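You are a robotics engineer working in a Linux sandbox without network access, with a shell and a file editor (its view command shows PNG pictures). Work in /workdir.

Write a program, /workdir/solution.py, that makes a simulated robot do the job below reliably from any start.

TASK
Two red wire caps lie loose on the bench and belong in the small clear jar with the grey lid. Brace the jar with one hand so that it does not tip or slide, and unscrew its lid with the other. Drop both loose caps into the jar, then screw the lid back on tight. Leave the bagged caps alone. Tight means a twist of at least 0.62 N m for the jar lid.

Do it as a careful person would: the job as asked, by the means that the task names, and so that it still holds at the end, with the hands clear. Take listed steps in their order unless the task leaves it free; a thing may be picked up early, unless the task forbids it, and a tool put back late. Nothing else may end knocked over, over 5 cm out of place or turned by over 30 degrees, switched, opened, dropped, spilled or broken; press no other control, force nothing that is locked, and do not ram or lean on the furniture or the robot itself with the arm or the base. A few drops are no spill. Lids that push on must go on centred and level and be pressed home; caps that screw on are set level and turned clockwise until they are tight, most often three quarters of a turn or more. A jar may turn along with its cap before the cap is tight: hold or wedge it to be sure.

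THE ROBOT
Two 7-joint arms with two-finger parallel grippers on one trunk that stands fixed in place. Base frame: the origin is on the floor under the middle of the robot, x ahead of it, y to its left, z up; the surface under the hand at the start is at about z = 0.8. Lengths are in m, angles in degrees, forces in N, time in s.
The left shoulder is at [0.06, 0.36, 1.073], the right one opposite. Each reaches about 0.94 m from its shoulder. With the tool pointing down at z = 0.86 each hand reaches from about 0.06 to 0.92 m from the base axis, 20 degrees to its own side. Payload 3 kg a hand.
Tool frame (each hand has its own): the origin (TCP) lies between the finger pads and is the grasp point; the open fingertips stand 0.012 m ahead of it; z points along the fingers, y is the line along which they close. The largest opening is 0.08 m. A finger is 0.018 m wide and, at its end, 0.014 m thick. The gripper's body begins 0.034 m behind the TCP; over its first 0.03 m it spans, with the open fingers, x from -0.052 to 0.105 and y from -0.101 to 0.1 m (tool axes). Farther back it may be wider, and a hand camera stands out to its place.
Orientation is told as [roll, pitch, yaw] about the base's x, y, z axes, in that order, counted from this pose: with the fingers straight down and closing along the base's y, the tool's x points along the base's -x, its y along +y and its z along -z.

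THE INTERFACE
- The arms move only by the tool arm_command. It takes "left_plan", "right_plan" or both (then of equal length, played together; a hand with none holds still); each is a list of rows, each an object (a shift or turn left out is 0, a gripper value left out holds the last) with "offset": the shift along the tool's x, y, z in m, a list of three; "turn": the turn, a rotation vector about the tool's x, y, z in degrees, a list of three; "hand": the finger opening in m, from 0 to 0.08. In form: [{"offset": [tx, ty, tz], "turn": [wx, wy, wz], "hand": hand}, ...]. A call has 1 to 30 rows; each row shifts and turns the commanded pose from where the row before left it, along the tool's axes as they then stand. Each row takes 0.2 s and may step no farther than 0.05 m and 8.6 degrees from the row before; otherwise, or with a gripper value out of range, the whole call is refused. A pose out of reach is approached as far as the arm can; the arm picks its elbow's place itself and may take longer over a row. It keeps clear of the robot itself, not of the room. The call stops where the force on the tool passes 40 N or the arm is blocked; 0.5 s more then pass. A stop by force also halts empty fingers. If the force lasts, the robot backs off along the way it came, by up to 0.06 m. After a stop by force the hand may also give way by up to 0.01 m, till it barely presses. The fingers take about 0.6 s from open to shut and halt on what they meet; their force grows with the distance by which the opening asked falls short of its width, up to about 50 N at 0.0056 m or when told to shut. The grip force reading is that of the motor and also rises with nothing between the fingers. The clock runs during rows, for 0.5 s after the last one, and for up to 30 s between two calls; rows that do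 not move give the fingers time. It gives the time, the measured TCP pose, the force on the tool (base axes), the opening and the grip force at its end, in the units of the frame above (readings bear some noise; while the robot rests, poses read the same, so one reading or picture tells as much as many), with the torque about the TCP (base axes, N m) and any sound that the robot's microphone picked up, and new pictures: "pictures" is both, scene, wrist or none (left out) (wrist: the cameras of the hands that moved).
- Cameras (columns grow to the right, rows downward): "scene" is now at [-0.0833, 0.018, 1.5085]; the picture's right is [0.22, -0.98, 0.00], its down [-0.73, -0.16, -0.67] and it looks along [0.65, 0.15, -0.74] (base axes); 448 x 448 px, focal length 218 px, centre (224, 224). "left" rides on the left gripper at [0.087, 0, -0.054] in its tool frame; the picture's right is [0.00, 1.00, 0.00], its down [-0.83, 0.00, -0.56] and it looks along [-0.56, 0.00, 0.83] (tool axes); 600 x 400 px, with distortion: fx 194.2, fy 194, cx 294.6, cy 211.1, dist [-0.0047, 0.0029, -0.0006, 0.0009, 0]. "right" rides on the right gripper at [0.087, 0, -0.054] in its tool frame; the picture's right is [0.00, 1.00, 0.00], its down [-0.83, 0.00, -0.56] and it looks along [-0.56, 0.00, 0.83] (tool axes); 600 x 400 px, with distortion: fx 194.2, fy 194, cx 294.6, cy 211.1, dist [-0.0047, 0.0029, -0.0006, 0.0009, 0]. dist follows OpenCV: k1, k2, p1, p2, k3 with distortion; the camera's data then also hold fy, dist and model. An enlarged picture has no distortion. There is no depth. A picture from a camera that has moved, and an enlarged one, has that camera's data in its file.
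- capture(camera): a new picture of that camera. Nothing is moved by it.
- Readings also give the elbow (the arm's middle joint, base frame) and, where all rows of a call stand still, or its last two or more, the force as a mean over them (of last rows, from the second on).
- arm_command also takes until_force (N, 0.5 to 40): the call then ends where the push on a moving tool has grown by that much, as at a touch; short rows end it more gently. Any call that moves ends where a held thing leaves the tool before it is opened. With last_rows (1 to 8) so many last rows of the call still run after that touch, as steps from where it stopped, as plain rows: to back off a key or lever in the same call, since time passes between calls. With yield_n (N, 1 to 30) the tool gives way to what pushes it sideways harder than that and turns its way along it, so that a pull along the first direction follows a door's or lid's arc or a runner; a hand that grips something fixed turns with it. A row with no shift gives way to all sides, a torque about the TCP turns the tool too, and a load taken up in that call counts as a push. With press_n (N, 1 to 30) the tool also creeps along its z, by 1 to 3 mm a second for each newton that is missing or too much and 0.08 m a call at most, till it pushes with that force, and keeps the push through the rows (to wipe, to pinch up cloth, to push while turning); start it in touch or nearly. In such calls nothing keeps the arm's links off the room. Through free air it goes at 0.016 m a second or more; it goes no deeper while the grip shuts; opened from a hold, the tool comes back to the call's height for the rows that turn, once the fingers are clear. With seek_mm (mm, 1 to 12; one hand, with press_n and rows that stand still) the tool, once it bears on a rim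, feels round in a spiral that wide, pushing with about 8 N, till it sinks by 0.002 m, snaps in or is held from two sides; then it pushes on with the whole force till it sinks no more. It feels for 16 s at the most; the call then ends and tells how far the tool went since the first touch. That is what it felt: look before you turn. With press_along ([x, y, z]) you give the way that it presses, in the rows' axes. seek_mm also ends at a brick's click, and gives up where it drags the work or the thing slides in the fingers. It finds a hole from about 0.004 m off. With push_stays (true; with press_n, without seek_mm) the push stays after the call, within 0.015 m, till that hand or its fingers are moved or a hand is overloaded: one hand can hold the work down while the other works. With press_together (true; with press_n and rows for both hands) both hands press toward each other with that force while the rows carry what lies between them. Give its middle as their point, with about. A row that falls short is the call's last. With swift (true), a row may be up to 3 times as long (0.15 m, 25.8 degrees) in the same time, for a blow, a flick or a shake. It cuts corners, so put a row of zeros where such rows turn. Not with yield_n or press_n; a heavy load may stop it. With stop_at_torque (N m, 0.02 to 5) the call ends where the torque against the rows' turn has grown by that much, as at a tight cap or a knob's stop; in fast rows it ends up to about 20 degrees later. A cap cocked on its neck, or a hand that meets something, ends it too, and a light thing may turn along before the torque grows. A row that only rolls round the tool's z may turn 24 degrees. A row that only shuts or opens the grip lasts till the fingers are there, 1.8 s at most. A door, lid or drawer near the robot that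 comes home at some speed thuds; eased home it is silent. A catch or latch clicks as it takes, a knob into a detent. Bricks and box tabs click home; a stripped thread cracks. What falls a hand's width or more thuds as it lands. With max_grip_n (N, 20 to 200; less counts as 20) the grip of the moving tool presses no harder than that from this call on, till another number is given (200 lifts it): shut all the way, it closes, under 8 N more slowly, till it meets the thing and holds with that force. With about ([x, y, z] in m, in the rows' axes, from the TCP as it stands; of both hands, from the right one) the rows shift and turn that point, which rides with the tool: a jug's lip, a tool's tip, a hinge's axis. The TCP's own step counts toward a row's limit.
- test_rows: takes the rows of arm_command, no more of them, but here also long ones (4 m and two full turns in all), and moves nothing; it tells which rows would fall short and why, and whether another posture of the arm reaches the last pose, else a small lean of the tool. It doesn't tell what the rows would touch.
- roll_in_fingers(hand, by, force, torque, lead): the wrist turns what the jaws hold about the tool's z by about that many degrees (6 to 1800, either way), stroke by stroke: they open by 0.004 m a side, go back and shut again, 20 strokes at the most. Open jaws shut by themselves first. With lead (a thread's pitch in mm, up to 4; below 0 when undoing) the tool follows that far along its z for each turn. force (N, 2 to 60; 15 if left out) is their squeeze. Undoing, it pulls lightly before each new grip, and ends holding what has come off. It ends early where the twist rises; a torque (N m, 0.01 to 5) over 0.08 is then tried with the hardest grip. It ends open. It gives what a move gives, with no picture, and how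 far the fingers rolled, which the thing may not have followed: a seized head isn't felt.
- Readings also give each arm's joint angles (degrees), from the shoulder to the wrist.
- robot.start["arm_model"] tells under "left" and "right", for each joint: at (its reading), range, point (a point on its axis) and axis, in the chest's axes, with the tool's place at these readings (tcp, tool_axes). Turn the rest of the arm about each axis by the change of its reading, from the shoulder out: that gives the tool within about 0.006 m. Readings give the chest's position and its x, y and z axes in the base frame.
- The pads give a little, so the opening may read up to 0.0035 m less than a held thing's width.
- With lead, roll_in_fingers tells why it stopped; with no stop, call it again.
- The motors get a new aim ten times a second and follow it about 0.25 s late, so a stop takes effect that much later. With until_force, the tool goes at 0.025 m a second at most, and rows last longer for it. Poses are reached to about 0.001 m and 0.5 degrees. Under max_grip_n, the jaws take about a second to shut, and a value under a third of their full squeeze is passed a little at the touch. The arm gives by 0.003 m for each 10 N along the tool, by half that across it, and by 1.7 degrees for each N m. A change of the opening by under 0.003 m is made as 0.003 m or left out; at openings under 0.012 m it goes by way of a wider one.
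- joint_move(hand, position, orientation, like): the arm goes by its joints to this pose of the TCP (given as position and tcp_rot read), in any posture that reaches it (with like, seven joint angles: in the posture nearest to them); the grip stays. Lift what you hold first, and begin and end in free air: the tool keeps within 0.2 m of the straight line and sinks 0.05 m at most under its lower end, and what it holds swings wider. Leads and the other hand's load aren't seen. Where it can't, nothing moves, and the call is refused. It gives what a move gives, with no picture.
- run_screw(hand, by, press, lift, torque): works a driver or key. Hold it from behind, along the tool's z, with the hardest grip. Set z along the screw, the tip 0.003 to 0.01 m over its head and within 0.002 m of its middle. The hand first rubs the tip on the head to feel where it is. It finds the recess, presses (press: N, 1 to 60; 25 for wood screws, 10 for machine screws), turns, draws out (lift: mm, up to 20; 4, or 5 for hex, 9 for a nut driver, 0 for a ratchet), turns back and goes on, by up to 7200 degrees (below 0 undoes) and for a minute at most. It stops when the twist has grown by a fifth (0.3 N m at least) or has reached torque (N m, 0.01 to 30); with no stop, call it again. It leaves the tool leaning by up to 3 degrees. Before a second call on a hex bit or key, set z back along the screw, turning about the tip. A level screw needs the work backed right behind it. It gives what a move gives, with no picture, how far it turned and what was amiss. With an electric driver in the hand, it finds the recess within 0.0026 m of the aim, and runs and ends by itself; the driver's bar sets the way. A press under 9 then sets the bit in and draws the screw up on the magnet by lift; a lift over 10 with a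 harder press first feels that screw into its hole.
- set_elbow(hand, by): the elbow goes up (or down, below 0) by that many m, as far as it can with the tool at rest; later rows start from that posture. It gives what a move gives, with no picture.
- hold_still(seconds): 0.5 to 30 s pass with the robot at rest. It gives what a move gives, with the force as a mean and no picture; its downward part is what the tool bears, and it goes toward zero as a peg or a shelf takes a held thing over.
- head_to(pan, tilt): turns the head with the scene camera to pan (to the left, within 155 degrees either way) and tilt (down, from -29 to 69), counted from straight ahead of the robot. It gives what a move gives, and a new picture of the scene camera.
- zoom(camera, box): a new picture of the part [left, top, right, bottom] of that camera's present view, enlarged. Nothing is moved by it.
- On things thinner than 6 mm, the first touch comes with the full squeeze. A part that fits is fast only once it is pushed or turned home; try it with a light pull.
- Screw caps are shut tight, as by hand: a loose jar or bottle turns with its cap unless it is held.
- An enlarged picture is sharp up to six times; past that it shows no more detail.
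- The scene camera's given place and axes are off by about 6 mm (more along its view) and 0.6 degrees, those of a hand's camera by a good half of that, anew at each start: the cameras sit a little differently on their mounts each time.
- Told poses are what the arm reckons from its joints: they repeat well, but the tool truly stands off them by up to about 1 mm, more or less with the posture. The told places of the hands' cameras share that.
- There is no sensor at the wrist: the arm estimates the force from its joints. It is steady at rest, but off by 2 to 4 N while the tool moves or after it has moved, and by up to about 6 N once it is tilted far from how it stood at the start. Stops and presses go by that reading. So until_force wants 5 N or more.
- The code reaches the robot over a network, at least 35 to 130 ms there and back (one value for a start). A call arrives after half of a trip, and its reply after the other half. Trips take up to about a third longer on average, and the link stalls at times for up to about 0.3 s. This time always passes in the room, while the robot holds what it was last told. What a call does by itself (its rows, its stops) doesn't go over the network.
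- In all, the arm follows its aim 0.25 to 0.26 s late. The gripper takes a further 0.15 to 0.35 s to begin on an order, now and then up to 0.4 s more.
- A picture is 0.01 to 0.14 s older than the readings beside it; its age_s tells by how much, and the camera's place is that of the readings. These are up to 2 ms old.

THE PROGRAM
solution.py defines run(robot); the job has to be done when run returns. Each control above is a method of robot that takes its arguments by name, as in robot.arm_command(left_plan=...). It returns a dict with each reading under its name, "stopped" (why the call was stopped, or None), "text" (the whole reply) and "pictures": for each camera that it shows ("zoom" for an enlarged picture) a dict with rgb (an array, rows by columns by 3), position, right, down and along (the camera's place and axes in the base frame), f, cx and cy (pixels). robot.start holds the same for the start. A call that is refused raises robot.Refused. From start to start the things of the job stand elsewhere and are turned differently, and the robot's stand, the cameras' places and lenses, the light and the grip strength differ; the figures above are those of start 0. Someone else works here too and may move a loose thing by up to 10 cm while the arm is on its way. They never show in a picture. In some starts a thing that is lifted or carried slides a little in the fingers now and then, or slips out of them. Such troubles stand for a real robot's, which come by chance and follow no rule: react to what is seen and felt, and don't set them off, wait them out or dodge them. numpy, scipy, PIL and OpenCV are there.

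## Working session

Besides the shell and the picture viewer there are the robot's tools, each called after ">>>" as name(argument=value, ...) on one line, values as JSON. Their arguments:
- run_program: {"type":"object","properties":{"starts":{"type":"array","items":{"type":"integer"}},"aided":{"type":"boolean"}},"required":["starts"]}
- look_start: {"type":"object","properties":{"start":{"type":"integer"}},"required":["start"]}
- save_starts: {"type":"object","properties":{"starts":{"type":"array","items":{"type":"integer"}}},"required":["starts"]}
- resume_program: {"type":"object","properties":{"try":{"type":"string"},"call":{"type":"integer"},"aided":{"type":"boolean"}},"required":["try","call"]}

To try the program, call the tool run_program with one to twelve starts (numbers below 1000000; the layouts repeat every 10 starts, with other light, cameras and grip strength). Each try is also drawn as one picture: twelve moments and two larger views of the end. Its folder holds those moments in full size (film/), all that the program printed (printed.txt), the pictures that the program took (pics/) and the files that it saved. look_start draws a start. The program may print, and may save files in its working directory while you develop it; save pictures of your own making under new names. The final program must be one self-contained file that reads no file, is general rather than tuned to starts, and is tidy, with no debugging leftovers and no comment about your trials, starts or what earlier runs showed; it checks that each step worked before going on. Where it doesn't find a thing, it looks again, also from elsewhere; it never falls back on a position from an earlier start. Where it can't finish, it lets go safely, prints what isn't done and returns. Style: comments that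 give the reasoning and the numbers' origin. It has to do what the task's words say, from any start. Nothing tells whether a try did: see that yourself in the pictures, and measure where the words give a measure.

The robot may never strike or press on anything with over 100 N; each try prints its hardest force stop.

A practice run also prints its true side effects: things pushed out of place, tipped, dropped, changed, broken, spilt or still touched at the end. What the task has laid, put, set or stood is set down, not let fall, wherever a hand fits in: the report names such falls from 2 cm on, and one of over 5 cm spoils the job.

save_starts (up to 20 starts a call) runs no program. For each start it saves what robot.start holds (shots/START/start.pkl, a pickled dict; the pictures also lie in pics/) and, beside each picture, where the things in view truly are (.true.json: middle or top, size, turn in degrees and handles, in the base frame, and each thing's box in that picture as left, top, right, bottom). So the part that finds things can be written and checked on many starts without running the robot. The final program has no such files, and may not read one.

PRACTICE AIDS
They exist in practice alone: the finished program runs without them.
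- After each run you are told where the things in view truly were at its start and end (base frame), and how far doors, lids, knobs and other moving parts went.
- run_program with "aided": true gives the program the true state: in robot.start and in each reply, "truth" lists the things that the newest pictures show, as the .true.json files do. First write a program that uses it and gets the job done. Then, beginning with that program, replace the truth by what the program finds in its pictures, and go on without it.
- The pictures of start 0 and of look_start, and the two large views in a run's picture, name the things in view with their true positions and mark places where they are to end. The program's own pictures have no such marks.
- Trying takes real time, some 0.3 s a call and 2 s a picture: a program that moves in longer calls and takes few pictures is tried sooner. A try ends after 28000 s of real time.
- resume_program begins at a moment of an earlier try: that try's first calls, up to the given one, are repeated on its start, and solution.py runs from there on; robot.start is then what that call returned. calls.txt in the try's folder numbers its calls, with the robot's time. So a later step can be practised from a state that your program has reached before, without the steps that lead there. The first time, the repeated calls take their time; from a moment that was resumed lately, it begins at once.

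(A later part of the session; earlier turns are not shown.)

```bash
cd /workdir && wc -l src/*.py && cat src/a_head.py
```

```text
  249 src/a_head.py
  158 src/b2_find.py
  141 src/b_view.py
  104 src/c_plan.py
  371 src/d_job.py
 1023 total
"""Put two loose wire caps into the clear jar and screw its lid back on.

One hand grips the jar from the side while the other unscrews the lid from
above, in short strokes, and lays it on the bench. The caps are then carried
into the jar one by one, the jar is braced again, and the lid is set on and
turned tight. Everything is found with the hand cameras, which first measure
their own mounting error against the grain of the bench.

Lengths are in m, angles in degrees. A pose is (position, rotation matrix) of
the TCP in the base frame. "Heading" is a direction in the bench's plane,
counted from the base's x towards its y.
"""
import warnings
from collections import namedtuple
from itertools import combinations, product

import cv2
import numpy as np
from scipy.optimize import least_squares
from scipy.spatial.transform import Rotation

HANDS = ("left", "right")
SIDE = {"left": 1, "right": -1}
OTHER = {"left": "right", "right": "left"}
UP = np.array([0.0, 0.0, 1.0])

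# The bench and the things on it, as measured; heights are over the floor.
BENCH = 0.800
WORK_X = (0.32, 1.02)        # from the front rail to the row of pumps
WORK_Y = (-0.48, 0.68)       # the bagged caps lie further to the right
JAR_R = 0.036                # jar and lid are equally wide
LID_H = 0.0135
RIM = BENCH + 0.098          # the open jar's mouth
LID_TOP = BENCH + 0.1015     # the lid's top when it is screwed home
RING_Z = BENCH + 0.084        # the grey ring that stays on the open jar's neck
CAP_R, CAP_H = 0.0055, 0.022

# What shows of these in a picture, as circles: each a radius and a height.
LID = ((0.0357, 0.0),)       # the edge of its top
RING = ((0.0329, 0.0006), (0.0354, -0.0015))

# How the hands hold the jar. The bracing hand lies almost level, camera up,
# 9 mm over the bench with its lowest part. Its camera then stands beside the
# lid, so the lid hand leans away from it and keeps within 38 degrees of
# facing it, which leaves over 10 mm between the two hands.
BRACE_Z = BENCH + 0.058
BRACE_TILT = 3.0
BRACE_SHORT = 0.006          # TCP short of the axis: the palm is 0.034 behind it
LID_LEAN = 25.0
LID_GRIP = 0.003             # TCP over the lid's top: the tips end above its skirt
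SWING = 38.0
OPEN = 0.08

TRAVEL_Z = BENCH + 0.23      # clear of the jar even if a joint move sinks 0.05
CORDS_X = 0.88               # cords hang over the bench behind this


class Trouble(Exception):
    """A step failed in a way that trying again will not mend."""


    """Things are not as planned; the hands are free, so look and plan anew."""


# ---------------------------------------------------------------- geometry

def heading(angle):
    return np.array([np.cos(np.radians(angle)), np.sin(np.radians(angle)), 0.0])


def bearing(start, end):
    return float(np.degrees(np.arctan2(end[1] - start[1], end[0] - start[0])))


def at_height(place, z):
    return np.array([place[0], place[1], z], float)


def apart(a, b):
    """Distance in the bench's plane."""
    return float(np.hypot(a[0] - b[0], a[1] - b[1]))


def askew(one, other):
    """The angle between two lines with these headings, 0 to 90."""
    return abs((one - other + 90) % 180 - 90)


def spin(axis, angle):
    """Rotation by angle about a unit axis (Rodrigues' formula)."""
    x, y, z = axis
    cross = np.array([[0, -z, y], [z, 0, -x], [-y, x, 0]])
    angle = np.radians(angle)
    return np.eye(3) + np.sin(angle) * cross + (1 - np.cos(angle)) * cross @ cross


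def turn_vector(rotation):
    return Rotation.from_matrix(rotation).as_rotvec()


FINGERS_DOWN = np.diag([-1.0, 1.0, -1.0])


def from_above(yaw, lean=0.0):
    """Fingers down and leaning towards the heading yaw, the camera behind them."""
    return spin(UP, yaw) @ spin((0, 1, 0), -lean) @ FINGERS_DOWN


def from_side(yaw):
    """Fingers almost level along the heading yaw, the camera on top."""
    return from_above(yaw + 180, BRACE_TILT - 90)


def between(start, end, share):
    """The pose part of the way along the straight line between two poses."""
    turn = Rotation.from_rotvec(share * turn_vector(start[1].T @ end[1]))
    return start[0] + share * (end[0] - start[0]), start[1] @ turn.as_matrix()


def steps_between(start, end, shift, turn):
    angle = np.degrees(np.linalg.norm(turn_vector(start[1].T @ end[1])))
    return int(np.ceil(max(np.linalg.norm(end[0] - start[0]) / shift, angle / turn, 1)))


def block(corners, y_from, y_to):
    """Points 8 mm apart in a prism over four (x, z) corners, given in two pairs."""
    a, b, c, d = np.array(corners, float)
    sizes = (max(np.linalg.norm(b - a), np.linalg.norm(d - c)), np.linalg.norm(c - a), abs(y_to - y_from))
    s, t, w = (g.ravel() for g in np.meshgrid(*(np.linspace(0, 1, int(n / 0.008) + 2) for n in sizes)))
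    shell = (s % 1 == 0) | (t % 1 == 0) | (w % 1 == 0)
    s, t, w = s[shell, None], t[shell, None], w[shell]
    xz = (1 - t) * ((1 - s) * a + s * b) + t * ((1 - s) * c + s * d)
    return np.column_stack([xz[:, 0], y_from + w * (y_to - y_from), xz[:, 1]])


# The hand in its tool frame, measured in pictures of it: the tapered body, the
# box on its back, the camera, and the last link with its handle.
HAND_SHELL = np.vstack([
    block([(-0.019, -0.035), (0.019, -0.035), (-0.030, -0.100), (0.030, -0.100)], -0.102, 0.102),
    block([(-0.052, -0.048), (-0.028, -0.048), (-0.052, -0.088), (-0.028, -0.088)], -0.018, 0.018),
    block([(0.091, -0.036), (0.105, -0.058), (0.069, -0.050), (0.083, -0.072)], -0.013, 0.013),
    block([(-0.046, -0.110), (0.046, -0.110), (-0.046, -0.250), (0.046, -0.250)], -0.035, 0.035),
    block([(-0.034, -0.110), (0.034, -0.110), (-0.034, -0.150), (0.034, -0.150)], -0.085, 0.085),
])

# Where the white stripe along an open finger ends, on the side that faces the camera.
STRIPE_END = np.array([0.009, 0.0518, 0.0096])

Post = namedtuple("Post", "place radius top")    # an obstacle, as an upright cylinder


def hand_points(pose, opening):
    fingers = [block([(-0.009, front), (0.009, front), (-0.009, back), (0.009, back)],
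                     side * opening / 2, side * (opening / 2 + thick))
               for side in (1, -1) for front, back, thick in ((0.012, -0.008, 0.014), (-0.014, -0.035, 0.027))]
    return np.vstack([HAND_SHELL, *fingers]) @ pose[1].T + pose[0]


def room(points, posts):
    """The least distance from the points to any of the obstacles."""
    gaps = [np.maximum(np.hypot(*(points[:, :2] - post.place[:2]).T) - post.radius,
                       points[:, 2] - post.top).min() for post in posts]
    return min(gaps, default=1.0)


# -------------------------------------------------------------- kinematics

class Arm:
    """One arm's kinematics, to tell beforehand which poses it can work in."""

    # Rough postures from which the solver starts: fingers down, and level.
    DOWN = (0, 0, 0, 115, 0, 60, 0)
    LEVEL = (5, 45, 28, 105, 120, 55, 15)

    def __init__(self, start, hand):
        model = start["arm_model"][hand]
        chest, axes = np.array(start["chest position"]), np.array(start["chest axes"]).T
        self.zero = np.array(model["at"])
        self.points = np.array(model["point"]) @ axes.T + chest
        self.axes = np.array(model["axis"]) @ axes.T
        self.axes /= np.linalg.norm(self.axes, axis=1, keepdims=True)
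        self.tool = axes @ model["tcp"] + chest, axes @ np.array(model["tool_axes"]).T
        self.shoulder = self.points[0]
        self.low, self.high = np.array(model["range"]).T + [[8], [-8]]
        self.low[3] = 42        # the elbow is straight at 27, and weak near that

    def forward(self, joints):
        """The tool's pose, and a point on each joint's axis with that axis."""
        turn, shift, points, axes = np.eye(3), np.zeros(3), [], []
        for point, axis, angle in zip(self.points, self.axes, joints - self.zero):
            points.append(turn @ point + shift)
            axes.append(turn @ axis)
            turn = turn @ spin(axis, angle)
            shift = points[-1] - turn @ point
        return (turn @ self.tool[0] + shift, turn @ self.tool[1]), np.array(points), np.array(axes)

    def solve(self, pose, joints, settle=0):
        """Joint angles for a pose, near the given ones, or None.

        For the first `settle` rounds the spare freedom is used to draw the
        joints away from their limits.
        """
        joints = np.array(joints, float)
        middle, half = (self.low + self.high) / 2, (self.high - self.low) / 2
        for count in range(settle + 25):
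            (position, rotation), points, axes = self.forward(joints)
            error = np.r_[pose[0] - position, 0.3 * turn_vector(pose[1] @ rotation.T)]
            if count >= settle and np.linalg.norm(error) < 5e-4:
                return joints
            jacobian = np.vstack([np.cross(axes, position - points).T, 0.3 * axes.T])
            inverse = jacobian.T @ np.linalg.inv(jacobian @ jacobian.T + 2e-4 * np.eye(6))
            step = inverse @ error
            if count < settle:
                step -= (np.eye(7) - inverse @ jacobian) @ (0.1 * ((joints - middle) / half) ** 5)
            step *= min(1.0, 0.3 / max(np.abs(step).max(), 1e-9))
            joints = np.clip(joints + np.degrees(step), self.low, self.high)
        return None

    def posture(self, pose):
        """A comfortable posture for a pose, whatever the arm does now, or None."""
        if pose[1][2, 2] > -0.3:
            return self.solve(pose, self.LEVEL, settle=20)
        side = np.sign(self.shoulder[1])
        outward = bearing(self.shoulder, pose[0])
        roll = side * (bearing((0, 0), -pose[1][:, 0]) - outward)
        roll = (roll - self.low[6] + 24) % 360 + self.low[6] - 24
        return self.solve(pose, self.DOWN + np.array([-side * outward, 0, 0, 0, 0, 0, roll]), settle=12)

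    def follow(self, joints, poses):
        """The postures at poses that are reached in turn along straight lines, or None."""
        postures = []
        for pose in poses:
            if joints is None:
                return None
            start = self.forward(joints)[0]
            count = steps_between(start, pose, 0.08, 25)
            for index in range(count):
                joints = self.solve(between(start, pose, (index + 1) / count), joints)
                if joints is None:
                    return None
            postures.append(joints)
        return postures

    def spine(self, joints):
        """Points along the middle of the upper arm, forearm and wrist."""
        (position, rotation), points, _ = self.forward(joints)
        knots = [points[1], points[3], points[4], position - 0.207 * rotation[:, 2], position - 0.15 * rotation[:, 2]]
        return np.vstack([np.linspace(a, b, 8) for a, b in zip(knots, knots[1:])])
```

```bash
cd /workdir && cat src/b_view.py src/b2_find.py
```

```text
# ------------------------------------------------------------------ seeing

class View:
    """A hand camera's picture, with the camera's place.

    That place is reckoned from the hand's pose and the camera's mount on it: a
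    shift and a rotation vector in the tool's axes.
    """

    def __init__(self, picture, pose, mount):
        self.rgb = np.asarray(picture["rgb"], np.float32)
        self.pose = pose
        # The told centre counts from the picture's corner, OpenCV's from the first pixel's middle.
        self.lens = np.array([[picture["f"], 0, picture["cx"] - 0.5],
                              [0, picture.get("fy", picture["f"]), picture["cy"] - 0.5], [0, 0, 1]], float)
        self.dist = np.array(picture.get("dist", np.zeros(5)), float)
        self.mount(mount)

    def mount(self, mount):
        self.position = self.pose[0] + self.pose[1] @ mount[:3]
        self.axes = self.pose[1] @ Rotation.from_rotvec(mount[3:]).as_matrix()

    def pixels(self, points):
        """Where points appear; those behind the camera fall far outside."""
        local = (np.asarray(points) - self.position) @ self.axes
        x, y = (np.clip(local[..., k] / np.maximum(local[..., 2], 1e-6), -2.5, 2.5) for k in (0, 1))
        k1, k2, p1, p2, k3 = self.dist
        rr = x * x + y * y
        scale = 1 + rr * (k1 + rr * (k2 + rr * k3))
        u = x * scale + 2 * p1 * x * y + p2 * (rr + 2 * x * x)
        v = y * scale + 2 * p2 * x * y + p1 * (rr + 2 * y * y)
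        return np.stack([u * self.lens[0, 0] + self.lens[0, 2], v * self.lens[1, 1] + self.lens[1, 2]], -1)

    def points(self, pixels, z):
        """The points at height z that appear at these pixels."""
        flat = cv2.undistortPoints(np.array(pixels, float).reshape(-1, 1, 2), self.lens, self.dist)[:, 0]
        rays = np.column_stack([flat, np.ones(len(flat))]) @ self.axes.T
        return self.position + rays * ((z - self.position[2]) / np.minimum(rays[:, 2], -1e-3))[:, None]

    def sample(self, image, points):
        """An image of this view, read at a two-dimensional array of points."""
        return cv2.remap(image, self.pixels(points).astype(np.float32), None, cv2.INTER_LINEAR,
                         borderMode=cv2.BORDER_CONSTANT)


def told_mount(picture, pose):
    axes = np.column_stack([picture["right"], picture["down"], picture["along"]])
    return np.r_[(picture["position"] - pose[0]) @ pose[1], turn_vector(pose[1].T @ axes)]


def grid(centre, z, reach, cell):
    """Level points round a centre; rows run along x and columns along y."""
    span = np.arange(-round(reach / cell), round(reach / cell) + 1) * cell
    x, y = np.meshgrid(centre[0] + span, centre[1] + span, indexing="ij")
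    return np.stack([x, y, np.full_like(x, z)], -1)


def peak(scores):
    """The highest score and its (row, column), refined by parabolas; None at the border."""
    row, column = np.unravel_index(scores.argmax(), scores.shape)
    if not (0 < row < scores.shape[0] - 1 and 0 < column < scores.shape[1] - 1):
        return None
    sides = scores[row - 1:row + 2, column], scores[row, column - 1:column + 2]
    return scores[row, column], np.array([row, column]) + [(a - c) / (2 * (a - 2 * b + c) - 1e-12) for a, b, c in sides]


def grain_matches(views):
    """Spots of the bench's grain seen twice: (view, view, pixels in one, pixels in the other)."""
    cell, half, search = 0.001, 20, 14       # the told places differ by up to about 12 mm
    points = grid(views[0].pose[0], BENCH, 0.22, cell)
    grains, clear = [], []
    for view in views:
        flat = np.log(view.sample(view.rgb.mean(axis=2), points) + 10)
        grains.append(cv2.GaussianBlur(flat, (0, 0), 1.0) - cv2.GaussianBlur(flat, (0, 0), 6.0))
        usable = np.zeros(view.rgb.shape[:2], np.uint8)
        usable[3:int(view.lens[1, 2] + 0.2 * view.lens[1, 1]), 3:-3] = 1     # above the fingers
        clear.append(cv2.erode(view.sample(usable, points), np.ones((2 * half + search,) * 2, np.uint8)))
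    matches, span = [], range(half + search, len(points) - half - search, half)
    for one, other in combinations(range(len(views)), 2):
        spots = []
        for row, column in product(span, span):
            if clear[one][row, column] and clear[other][row, column]:
                patch, around = (grains[index][row - size:row + size + 1, column - size:column + size + 1]
                                 for index, size in ((one, half), (other, half + search)))
                best = peak(cv2.matchTemplate(around, patch, cv2.TM_CCOEFF_NORMED))
                if best is not None and best[0] > 0.6:
                    spots.append([points[row, column], points[row, column] + np.r_[best[1] - search, 0] * cell])
        if spots:
            spots = np.array(spots)
            matches.append((views[one], views[other], views[one].pixels(spots[:, 0]), views[other].pixels(spots[:, 1])))
    return matches


def stripe_ends(views):
    """The ends of the open fingers' white stripes: their true places and their pixels in the first view."""
    cell, inside, reach, pose = 0.0003, 8, 55, views[0].pose
    # The darkest of the pictures keeps the fingers and loses what glares behind them.
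    darkest = np.log(np.min([view.rgb.min(axis=2) for view in views], axis=0) + 10)
    pattern = np.zeros((41, 41), np.float32)
    pattern[:21, 20 - inside:21 + inside] = 1       # 5 mm wide, and ending in the pattern's middle
    pattern = cv2.GaussianBlur(pattern, (0, 0), 2)
    z, y = np.mgrid[-reach:reach + 1, -reach:reach + 1] * cell
    ends = []
    for side in (1, -1):
        end = STRIPE_END * (1, side, 1)
        near = (end + np.stack([0 * y, y, z], -1)) @ pose[1].T + pose[0]
        best = peak(cv2.matchTemplate(views[0].sample(darkest, near), pattern, cv2.TM_CCOEFF_NORMED))
        if best is not None and best[0] > 0.7:
            seen = end + np.r_[0, best[1][::-1] + 20 - reach] * cell
            ends.append((pose[1] @ end + pose[0], views[0].pixels(pose[1] @ seen + pose[0])))
    return ends


def fit_mount(views, told):
    """A camera's true mount, from views of the bench from several sides; None if unsure.

    The bench's grain tells how the camera is turned, the fingertips where it sits.
    """
    spread = np.r_[[0.005] * 3, [np.radians(0.4)] * 3]     # about how far off the told mount is
    mount = told

    def gaps(mount):
        for view in views:
            view.mount(mount)
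        return np.vstack([one.points(here, BENCH) - other.points(there, BENCH) for one, other, here, there in matches])

    def misfit(mount):
        # Cauchy's loss for the grain, since things stand on the bench. The
        # fingertips weigh more: all grain in a view shares the arm's error.
        grain = gaps(mount)[:, :2].ravel() / 0.0005
        tips = [(views[0].pixels(place) - pixel) / 0.05 for place, pixel in ends]
        return np.r_[np.sign(grain) * np.sqrt(np.log1p(grain ** 2)), np.ravel(tips), (mount - told) / spread]

    for _ in range(2):      # the second round matches pictures that already nearly agree
        matches, ends = grain_matches(views), stripe_ends(views)
        if not matches or len(ends) < 2:
            return None
        mount = least_squares(misfit, mount, x_scale=spread).x
    return mount if np.sum(np.linalg.norm(gaps(mount), axis=1) < 0.0015) > 60 else None


def outline(view, shape, middle, tilt=(0.0, 0.0)):
    """The pixels of a shape's circles and their normals, for one place or an array of places.

    `tilt` is the x and y of a rotation vector.
    """
    angles = np.radians(np.arange(0, 360, 5))
    circles = np.array([np.column_stack([radius * np.cos(angles), radius * np.sin(angles), height + 0 * angles])
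                        for radius, height in shape]) @ Rotation.from_rotvec([*tilt, 0]).as_matrix().T
    pixels = view.pixels(np.asarray(middle)[..., None, None, :] + circles)
    along = np.roll(pixels, 1, axis=-2) - np.roll(pixels, -1, axis=-2)
    normals = along[..., ::-1] * (1, -1) / (np.linalg.norm(along, axis=-1, keepdims=True) + 1e-9)
    flat = pixels.shape[:-3] + (-1, 2)
    return pixels.reshape(flat), normals.reshape(flat)


class Edges:
    """The colour edges in a view, for fitting circles to them."""

    def __init__(self, view, blur=1.0):
        self.view = view
        dy, dx = np.gradient(cv2.GaussianBlur(np.log(view.rgb + 20), (0, 0), blur), axis=(0, 1))
        self.products = np.dstack([(a * b).sum(axis=2) for a, b in ((dx, dx), (dx, dy), (dy, dy))])
        self.floor = 8 * np.percentile(self.products[..., 0] + self.products[..., 2], 20)    # above the noise

    def slopes(self, pixels, normals):
        """The squared slopes of the colours across an outline and along it."""
        rows = pixels.reshape(-1, pixels.shape[-2], 2).astype(np.float32)
        xx, xy, yy = cv2.remap(self.products, rows, None, cv2.INTER_LINEAR).reshape(-1, 3).T.reshape(3, *pixels.shape[:-1])
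        across = xx * normals[..., 0] ** 2 + 2 * xy * normals[..., 0] * normals[..., 1] + yy * normals[..., 1] ** 2
        return across, xx + yy - across

    def score(self, shape, middle, tilt=(0.0, 0.0)):
        """1 for a clean edge all round, 0 for none."""
        across, along = self.slopes(*outline(self.view, shape, middle, tilt))
        return ((across - along) / (across + along + self.floor)).mean(axis=-1)

    def search(self, shape, places, tilt=(0.0, 0.0)):
        """The best score among some places, and that place."""
        places = places.reshape(-1, 3)
        scores = np.concatenate([self.score(shape, part, tilt) for part in np.array_split(places, len(places) // 2000 + 1)])
        return scores.max(), places[scores.argmax()]

    def refine(self, shape, middle, tilt=(0.0, 0.0), free=2):
        """Draw an outline onto the sharpest edges near it; `free` counts from x, y, z and the two tilts."""
        state, steps = np.r_[middle, tilt], np.arange(-2.5, 2.6, 0.25)

        def misfit(values):
            moved = np.r_[values, state[free:]]
            return ((outline(self.view, shape, moved[:3], moved[3:])[0] - edges) * normals).sum(axis=1)

        for _ in range(free + 1):
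            pixels, normals = outline(self.view, shape, state[:3], state[3:])
            strength = self.slopes(pixels + steps[:, None, None] * normals, normals)[0]
            weight = np.maximum(strength - 0.6 * strength.max(axis=0), 0) + 1e-12
            edges = pixels + (steps @ weight / weight.sum(axis=0))[:, None] * normals
            state[:free] = least_squares(misfit, state[:free], x_scale=[1e-3, 1e-3, 1e-3, 0.03, 0.03][:free],
                                         loss="cauchy", f_scale=0.4).x
        return Fit(float(self.score(shape, state[:3], state[3:])), state[:3], state[3:])


# A true outline scores 0.6 to 0.95, even between the fingers; chance stays under 0.42.
Fit = namedtuple("Fit", "score middle tilt")
SURE = 0.5


def find_level(views, shape, guess, reach):
    """The middle of a level shape at the guess's height and within reach of it, or None."""
    fits = []
    for view in views:
        edges = Edges(view)
        places = grid(guess, guess[2], reach, 1.5 * np.linalg.norm(guess - view.position) / view.lens[0, 0])
        fits.append(edges.refine(shape, edges.search(shape, places[in_work(places)])[1]))
    best = max(fits, key=lambda fit: fit.score)
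    return best.middle if best.score > SURE else None


def find_lid_close(view, guess, pivot):
    """The Fit of a lid near the camera that may be off its place and tipped about a pivot, or None."""
    sharp, soft = Edges(view), Edges(view, 2.0)
    fits = []
    for reach, cell, tips in ((0.003, 0.001, (0,)), (0.012, 0.0015, range(-15, 16, 3)), (0.036, 0.002, (0,))):
        places = np.array([grid(guess, guess[2] + lift, reach, cell) for lift in np.arange(-0.006, 0.0121, cell)])
        for tip in tips:
            tilt = np.radians(tip) * pivot[:2]
            rough = soft.refine(LID, soft.search(LID, places, tilt)[1], tilt, free=5)
            fits.append(sharp.refine(LID, rough.middle, rough.tilt, free=5))
        best = max(fits, key=lambda fit: fit.score)
        if best.score > SURE + 0.1:
            break
    return best if best.score > SURE else None


def in_work(places):
    x, y = places[..., 0], places[..., 1]
    return (WORK_X[0] < x) & (x < WORK_X[1]) & (WORK_Y[0] < y) & (y < WORK_Y[1])


def red_patches(view, z):
    """The red things on the bench, taken to be at height z: their pixels and the area that they show."""
    smooth = np.log(cv2.GaussianBlur(view.rgb, (0, 0), 0.7) + 8)
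    red = smooth[..., 0] - smooth[..., 1]
    red -= np.median(red)       # takes out the camera's cast; caps then read 0.6 to 1, the bench under 0.3
    count, labels = cv2.connectedComponents((red > 0.38).astype(np.uint8))
    for label in range(1, count):
        pixels = np.argwhere(labels == label)[:, ::-1]
        place = view.points(pixels.mean(axis=0), z)[0]
        if in_work(place) and red[labels == label].max() > 0.5:
            depth = (place - view.position) @ view.axes[:, 2]
            yield pixels, len(pixels) * depth ** 3 / view.lens[0, 0] ** 2 / np.linalg.norm(place - view.position)


def find_jar(views):
    """The jar's place to about 5 mm, or None. The heap of caps in it shows 25 to 33 square cm."""
    z = BENCH + 0.017
    heaps = [(area, view.points(pixels.mean(axis=0), z)[0]) for view in views for pixels, area in red_patches(view, z)]
    area, place = max(heaps, key=lambda heap: heap[0], default=(0, None))
    return at_height(place, 0) if area > 0.0018 else None


Cap = namedtuple("Cap", "place axis")    # axis: a lying cap's heading; None if it stands, or seems to


def find_caps(views, jar):
    """The loose caps, each as the nearest camera sees it.

    A cap shows 1.3 to 3 square cm and the red snips of sleeve under 0.8.
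    """
    found, z = [], BENCH + 0.009
    for view in views:
        for pixels, area in red_patches(view, z):
            sight = [view.points(pixels.mean(axis=0), height)[0] for height in np.linspace(BENCH, RIM, 8)]
            if not 1.0e-4 < area < 6e-4 or min(apart(point, jar) for point in sight) < JAR_R:
                continue
            # Laid onto the bench, a standing cap's picture points away from the camera.
            points = view.points(pixels, z)[:, :2]
            place = at_height(points.mean(axis=0), 0)
            sizes, ways = np.linalg.eigh(np.cov(points.T))
            axis = bearing((0, 0), ways[:, 1])
            lying = sizes[1] > 2 * sizes[0] and askew(axis, bearing(view.position, place)) > 20
            found.append((np.linalg.norm(view.position - at_height(place, z)), Cap(place, axis if lying else None)))
    caps = []
    for _, cap in sorted(found, key=lambda item: item[0]):
        if all(apart(cap.place, other.place) > 0.015 for other in caps):
            caps.append(cap)
    return caps


def bare(views, spot):
    """Whether some view shows nothing but bench within 5 cm of a spot."""
    points = grid(spot, BENCH, 0.05, 0.0025)
    for view in views:
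        colours = np.log(view.sample(view.rgb, points) + 10)
        # The grain stays within a factor of about 1.4, glare included; rails and things do not.
        if np.mean(np.abs(colours - np.median(colours, axis=(0, 1))).max(axis=2) > 0.4) < 0.01 and colours.min() > 2.5:
            return True
    return False
```

```bash
cd /workdir && cat src/c_plan.py src/d_job.py
```

```text
# ---------------------------------------------------------------- planning

class Hold(namedtuple("Hold", "brace yaw near far")):
    """A way for both hands to work at the jar.

    The hand `brace` points along the heading yaw. The other one swings from
    `near` degrees towards its own shoulder to `far` degrees the other way.
    """

    @property
    def turner(self):
        return OTHER[self.brace]

    @property
    def swing(self):
        """The lid hand's yaw at the clockwise and at the anticlockwise end of a stroke."""
        side = SIDE[self.turner]
        return sorted(self.yaw + 180 + side * angle for angle in (self.near, -self.far))

    def brace_pose(self, jar, back=BRACE_SHORT, z=BRACE_Z):
        return at_height(jar, z) - back * heading(self.yaw), from_side(self.yaw)

    def lid_pose(self, jar, z, yaw=None):
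        """The lid hand on the jar's axis; without a yaw, in the middle of its swing."""
        return at_height(jar, z), from_above(np.mean(self.swing) if yaw is None else yaw, LID_LEAN)

    def aside(self, jar, z):
        """The lid hand clear of the jar, on the side away from the bracing hand."""
        position, rotation = self.lid_pose(jar, z)
        return position - 0.085 * heading(np.mean(self.swing)), rotation


def plan_hold(arms, jar, posts):
    """The best Hold for a jar at this place among these obstacles, or None."""
    for far in (30.0, 15.0, 0.0):       # long strokes first, short ones at the edge of reach
        found = []
        for brace in HANDS:
            # Pointing straight away from its shoulder, a level hand would need
            # half a turn of the forearm; 25 to 65 degrees inwards it needs less.
            for inwards in (25, 35, 45, 55, 65):
                hold = Hold(brace, bearing(arms[brace].shoulder, jar) - SIDE[brace] * inwards, SWING, far)
                ease = rate_hold(arms, hold, jar, posts)
                if ease is not None:
                    found.append((ease, hold))
        if found:
            return max(found)[1]
    return None


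def rate_hold(arms, hold, jar, posts):
    """How far the joints stay from their limits in a Hold; None if it cannot be done."""
    holder, turner = arms[hold.brace], arms[hold.turner]
    way_in = [hold.brace_pose(jar, back) for back in (0.09, 0.06, 0.03, BRACE_SHORT)]
    if room(np.vstack([hand_points(pose, OPEN) for pose in way_in]), posts) < 0.006:
        return None
    bracing = holder.follow(holder.posture(hold.brace_pose(jar, 0.13, TRAVEL_Z)), way_in[::3])
    if bracing is None:
        return None
    z = LID_TOP + LID_GRIP
    strokes = [hold.lid_pose(jar, z, yaw) for yaw in hold.swing]
    turning = turner.follow(turner.posture(hold.aside(jar, TRAVEL_Z)), [hold.lid_pose(jar, z + 0.02), *strokes * 2])
    if turning is None:
        return None
    # The links are about 0.06 thick in radius: they must clear the bench, the cords and each other.
    spine = holder.spine(bracing[-1])
    others = np.vstack([turner.spine(joints) for joints in turning])
    if (holder.forward(bracing[-1])[1][4, 2] < BRACE_Z + 0.03 or others[:, 0].max() > CORDS_X - 0.04
            or np.linalg.norm(spine[:, None] - others[None], axis=2).min() < 0.16):
        return None
    return min(np.minimum(joints - arm.low, arm.high - joints).min()
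               for arm, postures in ((holder, bracing), (turner, turning)) for joints in postures)


def plan_reach(arm, position, rotations, opening, posts, onward=lambda pose: []):
    """The first of the rotations in which a hand can come straight down on a position.

    It must clear the bench and the obstacles, and be able to go on through the
    poses onward(pose). Returns the rotation and the posture to start from,
    at travelling height, or None.
    """
    for rotation in rotations:
        pose = position, rotation
        points = hand_points(pose, opening)
        high = points[points[:, 2] > BENCH + 0.08]
        if (room(points, posts) < 0.006 or points[:len(HAND_SHELL), 2].min() < BENCH + 0.008
                or high[:, 0].max() > max(CORDS_X + 0.02, position[0] + 0.04)):
            continue
        joints = arm.posture((at_height(position, TRAVEL_Z), rotation))
        if arm.follow(joints, [pose, *onward(pose)]) is not None:
            return rotation, joints
    return None


def leaning(outward, leans, across=None):
    """Rotations from above, the upright ones that face outward from the shoulder first.

    With `across`, only those that close within 20 degrees of square to that heading.
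    """
    yaws = outward + np.arange(-180, 180, 20) if across is None else \
        across + np.array([0, 180, -20, 20, 160, 200])
    options = [(abs(lean) * 5 + abs((yaw - outward + 180) % 360 - 180), yaw, lean) for lean in leans for yaw in yaws]
    return [from_above(yaw, lean) for _, yaw, lean in sorted(options)]


# ------------------------------------------------------------------ moving

Cap = namedtuple("Cap", "place axis")    # axis: a lying cap's heading; None if it stands


class Body:
    """The robot's controls, in terms of poses."""

    def __init__(self, robot):
        self.robot = robot
        self.now = robot.start
        self.arms = {hand: Arm(robot.start, hand) for hand in HANDS}
        self.mounts = {hand: np.zeros(6) for hand in HANDS}

    def pose(self, hand):
        turn = Rotation.from_euler("xyz", self.now[hand + "_tcp_rot"], degrees=True)
        return np.array(self.now[hand + "_position"]), turn.as_matrix() @ FINGERS_DOWN

    def joints(self, hand):
        return np.array(self.now[hand + "_joint angles"])

    def opening(self, hand):
        return self.now[hand + "_opening"]

    def play(self, hand, rows, **options):
        """Run rows, 30 to a call; returns why they were stopped, if they were."""
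        for first in range(0, len(rows), 30):
            self.now = self.robot.arm_command(**{hand + "_plan": rows[first:first + 30]}, **options)
            if self.now["stopped"]:
                return self.now["stopped"]
        return None

    def glide(self, hand, *poses, pace=0.04, turn=8.0, opening=None, **options):
        """Go through poses along straight lines, by `pace` and `turn` a row at most."""
        rows, last = [], self.pose(hand)
        for pose in poses:
            start, count = last, steps_between(last, pose, pace, turn)
            for index in range(count):
                ahead = between(start, pose, (index + 1) / count)
                rows.append({"offset": (last[1].T @ (ahead[0] - last[0])).tolist(),
                             "turn": np.degrees(turn_vector(last[1].T @ ahead[1])).tolist()})
                last = ahead
        if opening is not None:
            rows[0]["hand"] = opening
        return self.play(hand, rows, **options)

    def miss(self, hand, pose):
        """How far a hand is off a pose; a degree counts as 1.7 mm, as at the body's ends."""
        position, rotation = self.pose(hand)
        return max(np.linalg.norm(position - pose[0]), 0.1 * np.linalg.norm(turn_vector(rotation.T @ pose[1])))

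    def move(self, hand, *poses, within=0.004, **options):
        """Glide through free air, and make sure of getting there."""
        stopped = self.glide(hand, *poses, **options)
        for _ in range(2):
            if not stopped and within < self.miss(hand, poses[-1]) < 0.02:
                stopped = self.glide(hand, poses[-1])
        if stopped or self.miss(hand, poses[-1]) > max(within, 0.004):
            raise Again(f"the {hand} hand did not get where it should: {stopped or 'out of reach'}")

    def shifted(self, hand, shift):
        position, rotation = self.pose(hand)
        return position + shift, rotation

    def travel(self, hand, pose, joints=None):
        """Go by the joints from one pose at travelling height to another."""
        joints = self.arms[hand].posture(pose) if joints is None else joints
        if joints is None:
            raise Again(f"the {hand} arm has no posture for {pose[0].round(2)}")
        if self.miss(hand, pose) < 0.004:
            return
        with warnings.catch_warnings():
            warnings.simplefilter("ignore")     # any split of roll and yaw will do at gimbal lock
            angles = Rotation.from_matrix(pose[1] @ FINGERS_DOWN).as_euler("xyz", degrees=True)
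        self.now = self.robot.joint_move(hand=hand, position=pose[0].tolist(), orientation=angles.tolist(),
                                         like=joints.tolist())
        if self.now["stopped"] or self.miss(hand, pose) > 0.01:
            raise Again(f"the {hand} arm did not get where it should: {self.now['stopped']}")

    def grip(self, hand, force=200):
        """Shut the fingers; returns the width of what they hold."""
        self.play(hand, [{"hand": 0.0}], max_grip_n=force)
        return self.opening(hand)

    def release(self, hand, opening=OPEN):
        self.play(hand, [{"hand": opening}])

    def rise(self, hand):
        position, rotation = self.pose(hand)
        if position[2] < TRAVEL_Z - 0.01:
            self.glide(hand, (at_height(position, TRAVEL_Z), rotation))

    def rest(self, hand):
        """Up and to its own side, from where its camera overlooks the bench."""
        self.rise(hand)
        self.travel(hand, (np.array([0.48, SIDE[hand] * 0.33, BENCH + 0.30]), from_above(-SIDE[hand] * 15)))

    def look(self, hand):
        return View(self.robot.capture(camera=hand)["pictures"][hand], self.mounts[hand])


# ----------------------------------------------------------------- the job

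PITCH = 0.0033 / 360        # the lid's rise for each degree
THREAD = 270                # degrees from tight to free


class Job(Body):
    def __init__(self, robot):
        super().__init__(robot)
        self.jar = None             # where the jar stands
        self.jar_open = False
        self.home = None            # where it stood, if it had to be fetched
        self.lid = None             # where the lid lies while it is off
        self.caps = []              # the loose caps
        self.dropped = 0            # caps put into the jar

    def posts(self, but=None):
        """What stands on the bench, but for the thing at the given place."""
        posts = [Post(cap.place, CAP_H / 2, BENCH + CAP_H) for cap in self.caps]
        posts.append(Post(self.jar, JAR_R, LID_TOP + 0.003))
        if self.lid is not None:
            posts.append(Post(self.lid, JAR_R, BENCH + LID_H))
        return [post for post in posts if but is None or apart(post.place, but) > 1e-6]

    def calibrate(self, hand):
        centre = np.array([0.58, SIDE[hand] * 0.25, TRAVEL_Z])
        self.travel(hand, (centre, from_above(0)))
        views = [self.look(hand)]
        for shift, yaw, lean in (((0, 0, 0), -80, 0), ((0, 0, 0), 80, 0), ((0.08, 0, -0.04), 0, -25)):
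            self.move(hand, (centre + shift, from_above(yaw, lean)), turn=8.5)
            views.append(self.look(hand))
        self.rest(hand)

    def brace(self):
        """Grip the jar from the side; returns the Hold."""
        hold = plan_hold(self.arms, self.jar, self.posts(but=self.jar))
        print(hold)
        if hold is None:
            raise Trouble("the jar is out of reach")
        hand, planned = hold.brace, self.jar
        self.travel(hand, hold.brace_pose(self.jar, 0.13, TRAVEL_Z))
        for back, z in ((0.13, TRAVEL_Z), (0.09, BRACE_Z + 0.05), (0.065, BRACE_Z)):
            self.move(hand, hold.brace_pose(self.jar, back, z), opening=OPEN, pace=0.025)
            self.jar = self.see_jar(hand, "brace")
            if apart(self.jar, planned) > 0.015:
                raise Again("the jar is not where it was")
        self.move(hand, hold.brace_pose(self.jar, 0.055), within=0.001)
        self.move(hand, hold.brace_pose(self.jar), pace=0.008, within=0.0015)
        if abs(self.grip(hand) - 2 * JAR_R) > 0.005:
            raise Again("the jar is not in the grip")
        self.jar = self.see_jar(hand, "braced")
        return hold

    def unbrace(self, hand):
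        self.release(hand)
        self.glide(hand, self.shifted(hand, -0.075 * at_height(self.pose(hand)[1][:, 2], 0)), pace=0.015)
        self.rest(hand)

    def unscrew(self, hold):
        hand, (first, last) = hold.turner, hold.swing
        z = LID_TOP + LID_GRIP
        self.travel(hand, hold.aside(self.jar, TRAVEL_Z))
        self.move(hand, hold.aside(self.jar, z + 0.04))
        self.move(hand, hold.lid_pose(self.jar, z + 0.025), pace=0.02, within=0.001)
        self.move(hand, hold.lid_pose(self.jar, z), pace=0.006)
        turned = 0
        while turned < 3 * THREAD:
            self.move(hand, hold.lid_pose(self.jar, z + PITCH * min(turned, THREAD), first), within=0.0012)
            if abs(self.grip(hand) - 2 * JAR_R) > 0.005:
                raise Again("the lid is not in the grip")
            turned += last - first
            stopped = self.glide(hand, hold.lid_pose(self.jar, z + PITCH * min(turned, THREAD), last), turn=7)
            if stopped:
                raise Again(f"the lid hand was stopped: {stopped}")
            if turned > THREAD + 35:
                seat = self.pose(hand)
                if not self.glide(hand, self.shifted(hand, 0.018 * UP), pace=0.003, until_force=7):
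                    return
                self.glide(hand, seat, pace=0.003)
            self.release(hand)
        raise Trouble("the lid does not come off")

    def lid_spot(self, hold):
        arm = self.arms[hold.turner]
        posts = self.posts() + [Post(self.jar, 0.075, BENCH + 0.16)]
        leave = hold.aside(self.jar, LID_TOP + LID_GRIP + 0.02)
        joints = arm.posture(hold.aside(self.jar, TRAVEL_Z))
        for off in (0, 25, -25, 50, -50, 75, -75, 100, -100):
            for distance in (0.16, 0.20):
                spot = at_height(self.jar + distance * heading(hold.yaw + off), BENCH + LID_H + LID_GRIP)
                if not 0.50 < spot[0] < 0.80 or room(spot[None], self.posts()) < 0.11 or not self.bare(spot):
                    continue
                for swing in (0, 30, 60):
                    pose = spot, from_above(np.mean(hold.swing) + SIDE[hold.turner] * swing, LID_LEAN)
                    if room(hand_points(pose, OPEN), posts) > 0.01 and arm.follow(joints, [leave, pose]):
                        return pose
        raise Trouble("there is no room for the lid")

    def lay_lid(self, hold, pose):
        hand = hold.turner
        z = self.pose(hand)[0][2]
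        self.move(hand, hold.aside(self.jar, z), (at_height(pose[0], z - 0.03), pose[1]),
                  (pose[0] + 0.012 * UP, pose[1]), pace=0.02)
        self.look(hand)
        self.glide(hand, (pose[0] - 0.003 * UP, pose[1]), pace=0.002, until_force=6)
        print("laid", self.now["stopped"], self.pose(hand)[0], self.opening(hand))
        self.release(hand)
        self.lid = at_height(pose[0], 0)

    def open_jar(self):
        hold = self.brace()
        pose = self.lid_spot(hold)
        self.unscrew(hold)
        self.jar_open = True
        self.lay_lid(hold, pose)
        self.rest(hold.turner)
        self.see_jar(hold.brace, "braced")
        self.unbrace(hold.brace)

    def over_mouth(self, hand, rotation):
        return at_height(self.jar, RIM + 0.07), rotation

    def plan_cap(self, cap):
        """Which hand takes a cap, in which rotation, and in which it lets go over the jar."""
        position = at_height(cap.place, BENCH + (0.0155 if cap.axis is None else 0.0135))
        for hand in sorted(HANDS, key=lambda hand: apart(self.arms[hand].shoulder, position)):
            arm = self.arms[hand]
            for drop in leaning(bearing(arm.shoulder, self.jar), (0, 15, 30))[:30]:
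                mouth = [(at_height(self.jar, z), drop) for z in (RIM + 0.07, RIM)]
                if arm.follow(arm.posture(mouth[0]), mouth) is not None:
                    break
            else:
                continue
            plan = plan_reach(arm, position, leaning(bearing(arm.shoulder, position), (0, 15, -30, -45), cap.axis),
                              0.04, self.posts(but=cap.place),
                              lambda pose: [(at_height(position, RIM + 0.04), pose[1]), *mouth])
            if plan is not None:
                return hand, position[2], *plan, drop
        raise Trouble("a cap is out of reach")

    def fetch_cap(self, cap):
        hand, z, rotation, joints, drop = self.plan_cap(cap)
        self.travel(hand, (at_height(cap.place, TRAVEL_Z), rotation), joints)
        for height in (0.11, 0.05):
            self.move(hand, (at_height(cap.place, z + height), rotation), opening=0.04)
            seen = self.see_cap(hand, cap)
            if apart(seen.place, cap.place) > 0.02:
                raise Again("the cap is not where it was")
            cap = seen
        self.move(hand, (at_height(cap.place, z), rotation), pace=0.008)
        width = self.grip(hand, 20)
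        print("cap", width, self.now[hand + "_grasp_force"])
        start = at_height(cap.place, z + 0.035), rotation
        end = at_height(self.jar, z + 0.035), drop
        position, rotation = between(start, end, max(0.0, 1 - 0.25 / apart(cap.place, self.jar)))
        self.move(hand, start, (position, rotation), (at_height(position, RIM + 0.04), rotation),
                  (at_height(self.jar, RIM + 0.07), drop), pace=0.025)
        self.jar = self.see_jar(hand, "mouth")
        self.move(hand, (at_height(self.jar, RIM + 0.02), drop), within=0.0015, pace=0.02)
        self.glide(hand, (at_height(self.jar, RIM - 0.002), drop), pace=0.004, until_force=6)
        self.look(hand)
        self.release(hand, 0.018)
        print("released", self.opening(hand))
        self.dropped += 1
        self.move(hand, (at_height(self.jar, RIM + 0.07), drop), pace=0.02)
        self.see_jar(hand, "filled")
        self.release(hand)
        self.rest(hand)

    def fill_jar(self):
        for count in range(6):
            if count:
                self.survey()
            if not self.caps:
                return
            try:
                self.fetch_cap(min(self.caps, key=lambda cap: apart(cap.place, self.jar)))
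            except Again as why:
                print("again:", why, self.now["time_s"], {h: (self.pose(h)[0], self.opening(h)) for h in HANDS})
                for hand in HANDS:
                    self.rise(hand)
                    self.release(hand)
                    self.rest(hand)

    def close_jar(self):
        hold = self.brace()
        hand, (first, last) = hold.turner, hold.swing
        position = at_height(self.lid, BENCH + LID_H + LID_GRIP)
        z = LID_TOP + LID_GRIP + PITCH * THREAD
        posts = self.posts(but=self.lid) + [Post(self.jar, 0.075, BENCH + 0.16)]
        rotation, joints = plan_reach(self.arms[hand], position, leaning(np.mean(hold.swing), (LID_LEAN,)), OPEN, posts,
                                      lambda pose: [hold.aside(self.jar, z + 0.02), hold.lid_pose(self.jar, z)])
        self.travel(hand, (at_height(position, TRAVEL_Z), rotation), joints)
        for height in (0.12, 0.06):
            self.move(hand, (position + height * UP, rotation))
            position = at_height(self.see_lid(hand), position[2])
        self.move(hand, (position + 0.025 * UP, rotation), within=0.001)
        self.move(hand, (position, rotation), pace=0.006)
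        print("lid", self.grip(hand))
        self.look(hand)
        self.move(hand, (at_height(position, z + 0.02), rotation), hold.aside(self.jar, z + 0.02),
                  hold.lid_pose(self.jar, z + 0.016), hold.lid_pose(self.jar, z + 0.014, last), pace=0.02, within=0.001)
        self.lid = None
        self.look(hand)
        self.see_held_lid(hold.brace, "hover")
        base = self.twist(hold)
        self.glide(hand, hold.lid_pose(self.jar, z - 0.004, last), pace=0.002, until_force=6)
        print("seated", self.now["stopped"], self.pose(hand)[0] - at_height(self.jar, z))
        self.see_held_lid(hold.brace, "seated")
        turned, tight = 0, False
        while turned < 1.6 * THREAD:
            yaw = last
            position, rotation = self.pose(hand)
            quick = min(last - first, THREAD - 50 - turned)
            if quick > 5:
                stopped = self.glide(hand, (position - (0.001 + PITCH * quick) * UP, spin(UP, -quick) @ rotation), turn=7,
                           stop_at_torque=0.8)
                yaw, turned = yaw - quick, turned + quick
                print("stroke", round(turned), self.twist(hold) - base, stopped, self.pose(hand)[0] - at_height(self.jar, z))
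            while yaw > first + 2 and not tight:
                step = min(yaw - first, 3 if np.mean(self.twist(hold) - base) > 0.4 else 6)
                axis = self.pose(hand)[1].T @ UP
                self.play(hand, [{"turn": (-step * axis).tolist(), "offset": (-PITCH * step * axis).tolist()}])
                yaw, turned = yaw - step, turned + step
                print("  ", round(turned), self.twist(hold) - base, self.opening(hold.brace))
                tight = np.mean(self.twist(hold) - base) >= 1.0
            self.release(hand)
            if tight:
                break
            self.move(hand, hold.lid_pose(self.jar, z - PITCH * min(turned, THREAD), last), within=0.0012)
            base = self.twist(hold)
            self.grip(hand)
        self.jar_open = False
        z = self.pose(hand)[0][2]
        self.move(hand, self.shifted(hand, 0.025 * UP), hold.lid_pose(self.jar, z + 0.03), hold.aside(self.jar, z + 0.04),
                  pace=0.015)
        self.rest(hand)
        self.see_jar(hold.brace, "closed")
        self.unbrace(hold.brace)

    def twist(self, hold):
        """The clockwise twist on the lid as each of the two arms feels it."""
        return np.array([self.now[hold.turner + "_wrist_torque"][2], -self.now[hold.brace + "_wrist_torque"][2]])


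def run(robot):
    job = Job(robot)
    for hand in HANDS:
        job.rest(hand)
    for hand in HANDS:
        job.calibrate(hand)
    for step in (job.open_jar, job.fill_jar, job.close_jar):
        for _ in range(2):
            try:
                job.survey()
                step()
                break
            except Again as why:
                print("again:", step.__name__, job.now["time_s"], why, {h: (job.pose(h)[0], job.opening(h)) for h in HANDS})
                for hand in HANDS:
                    job.look(hand)
                if step == job.open_jar and job.jar_open or "is not where" not in str(why):
                    job.robot.hold_still(seconds=2)
                    job.survey()
                    return
                for hand in HANDS:
                    job.rest(hand)
    job.survey()
```

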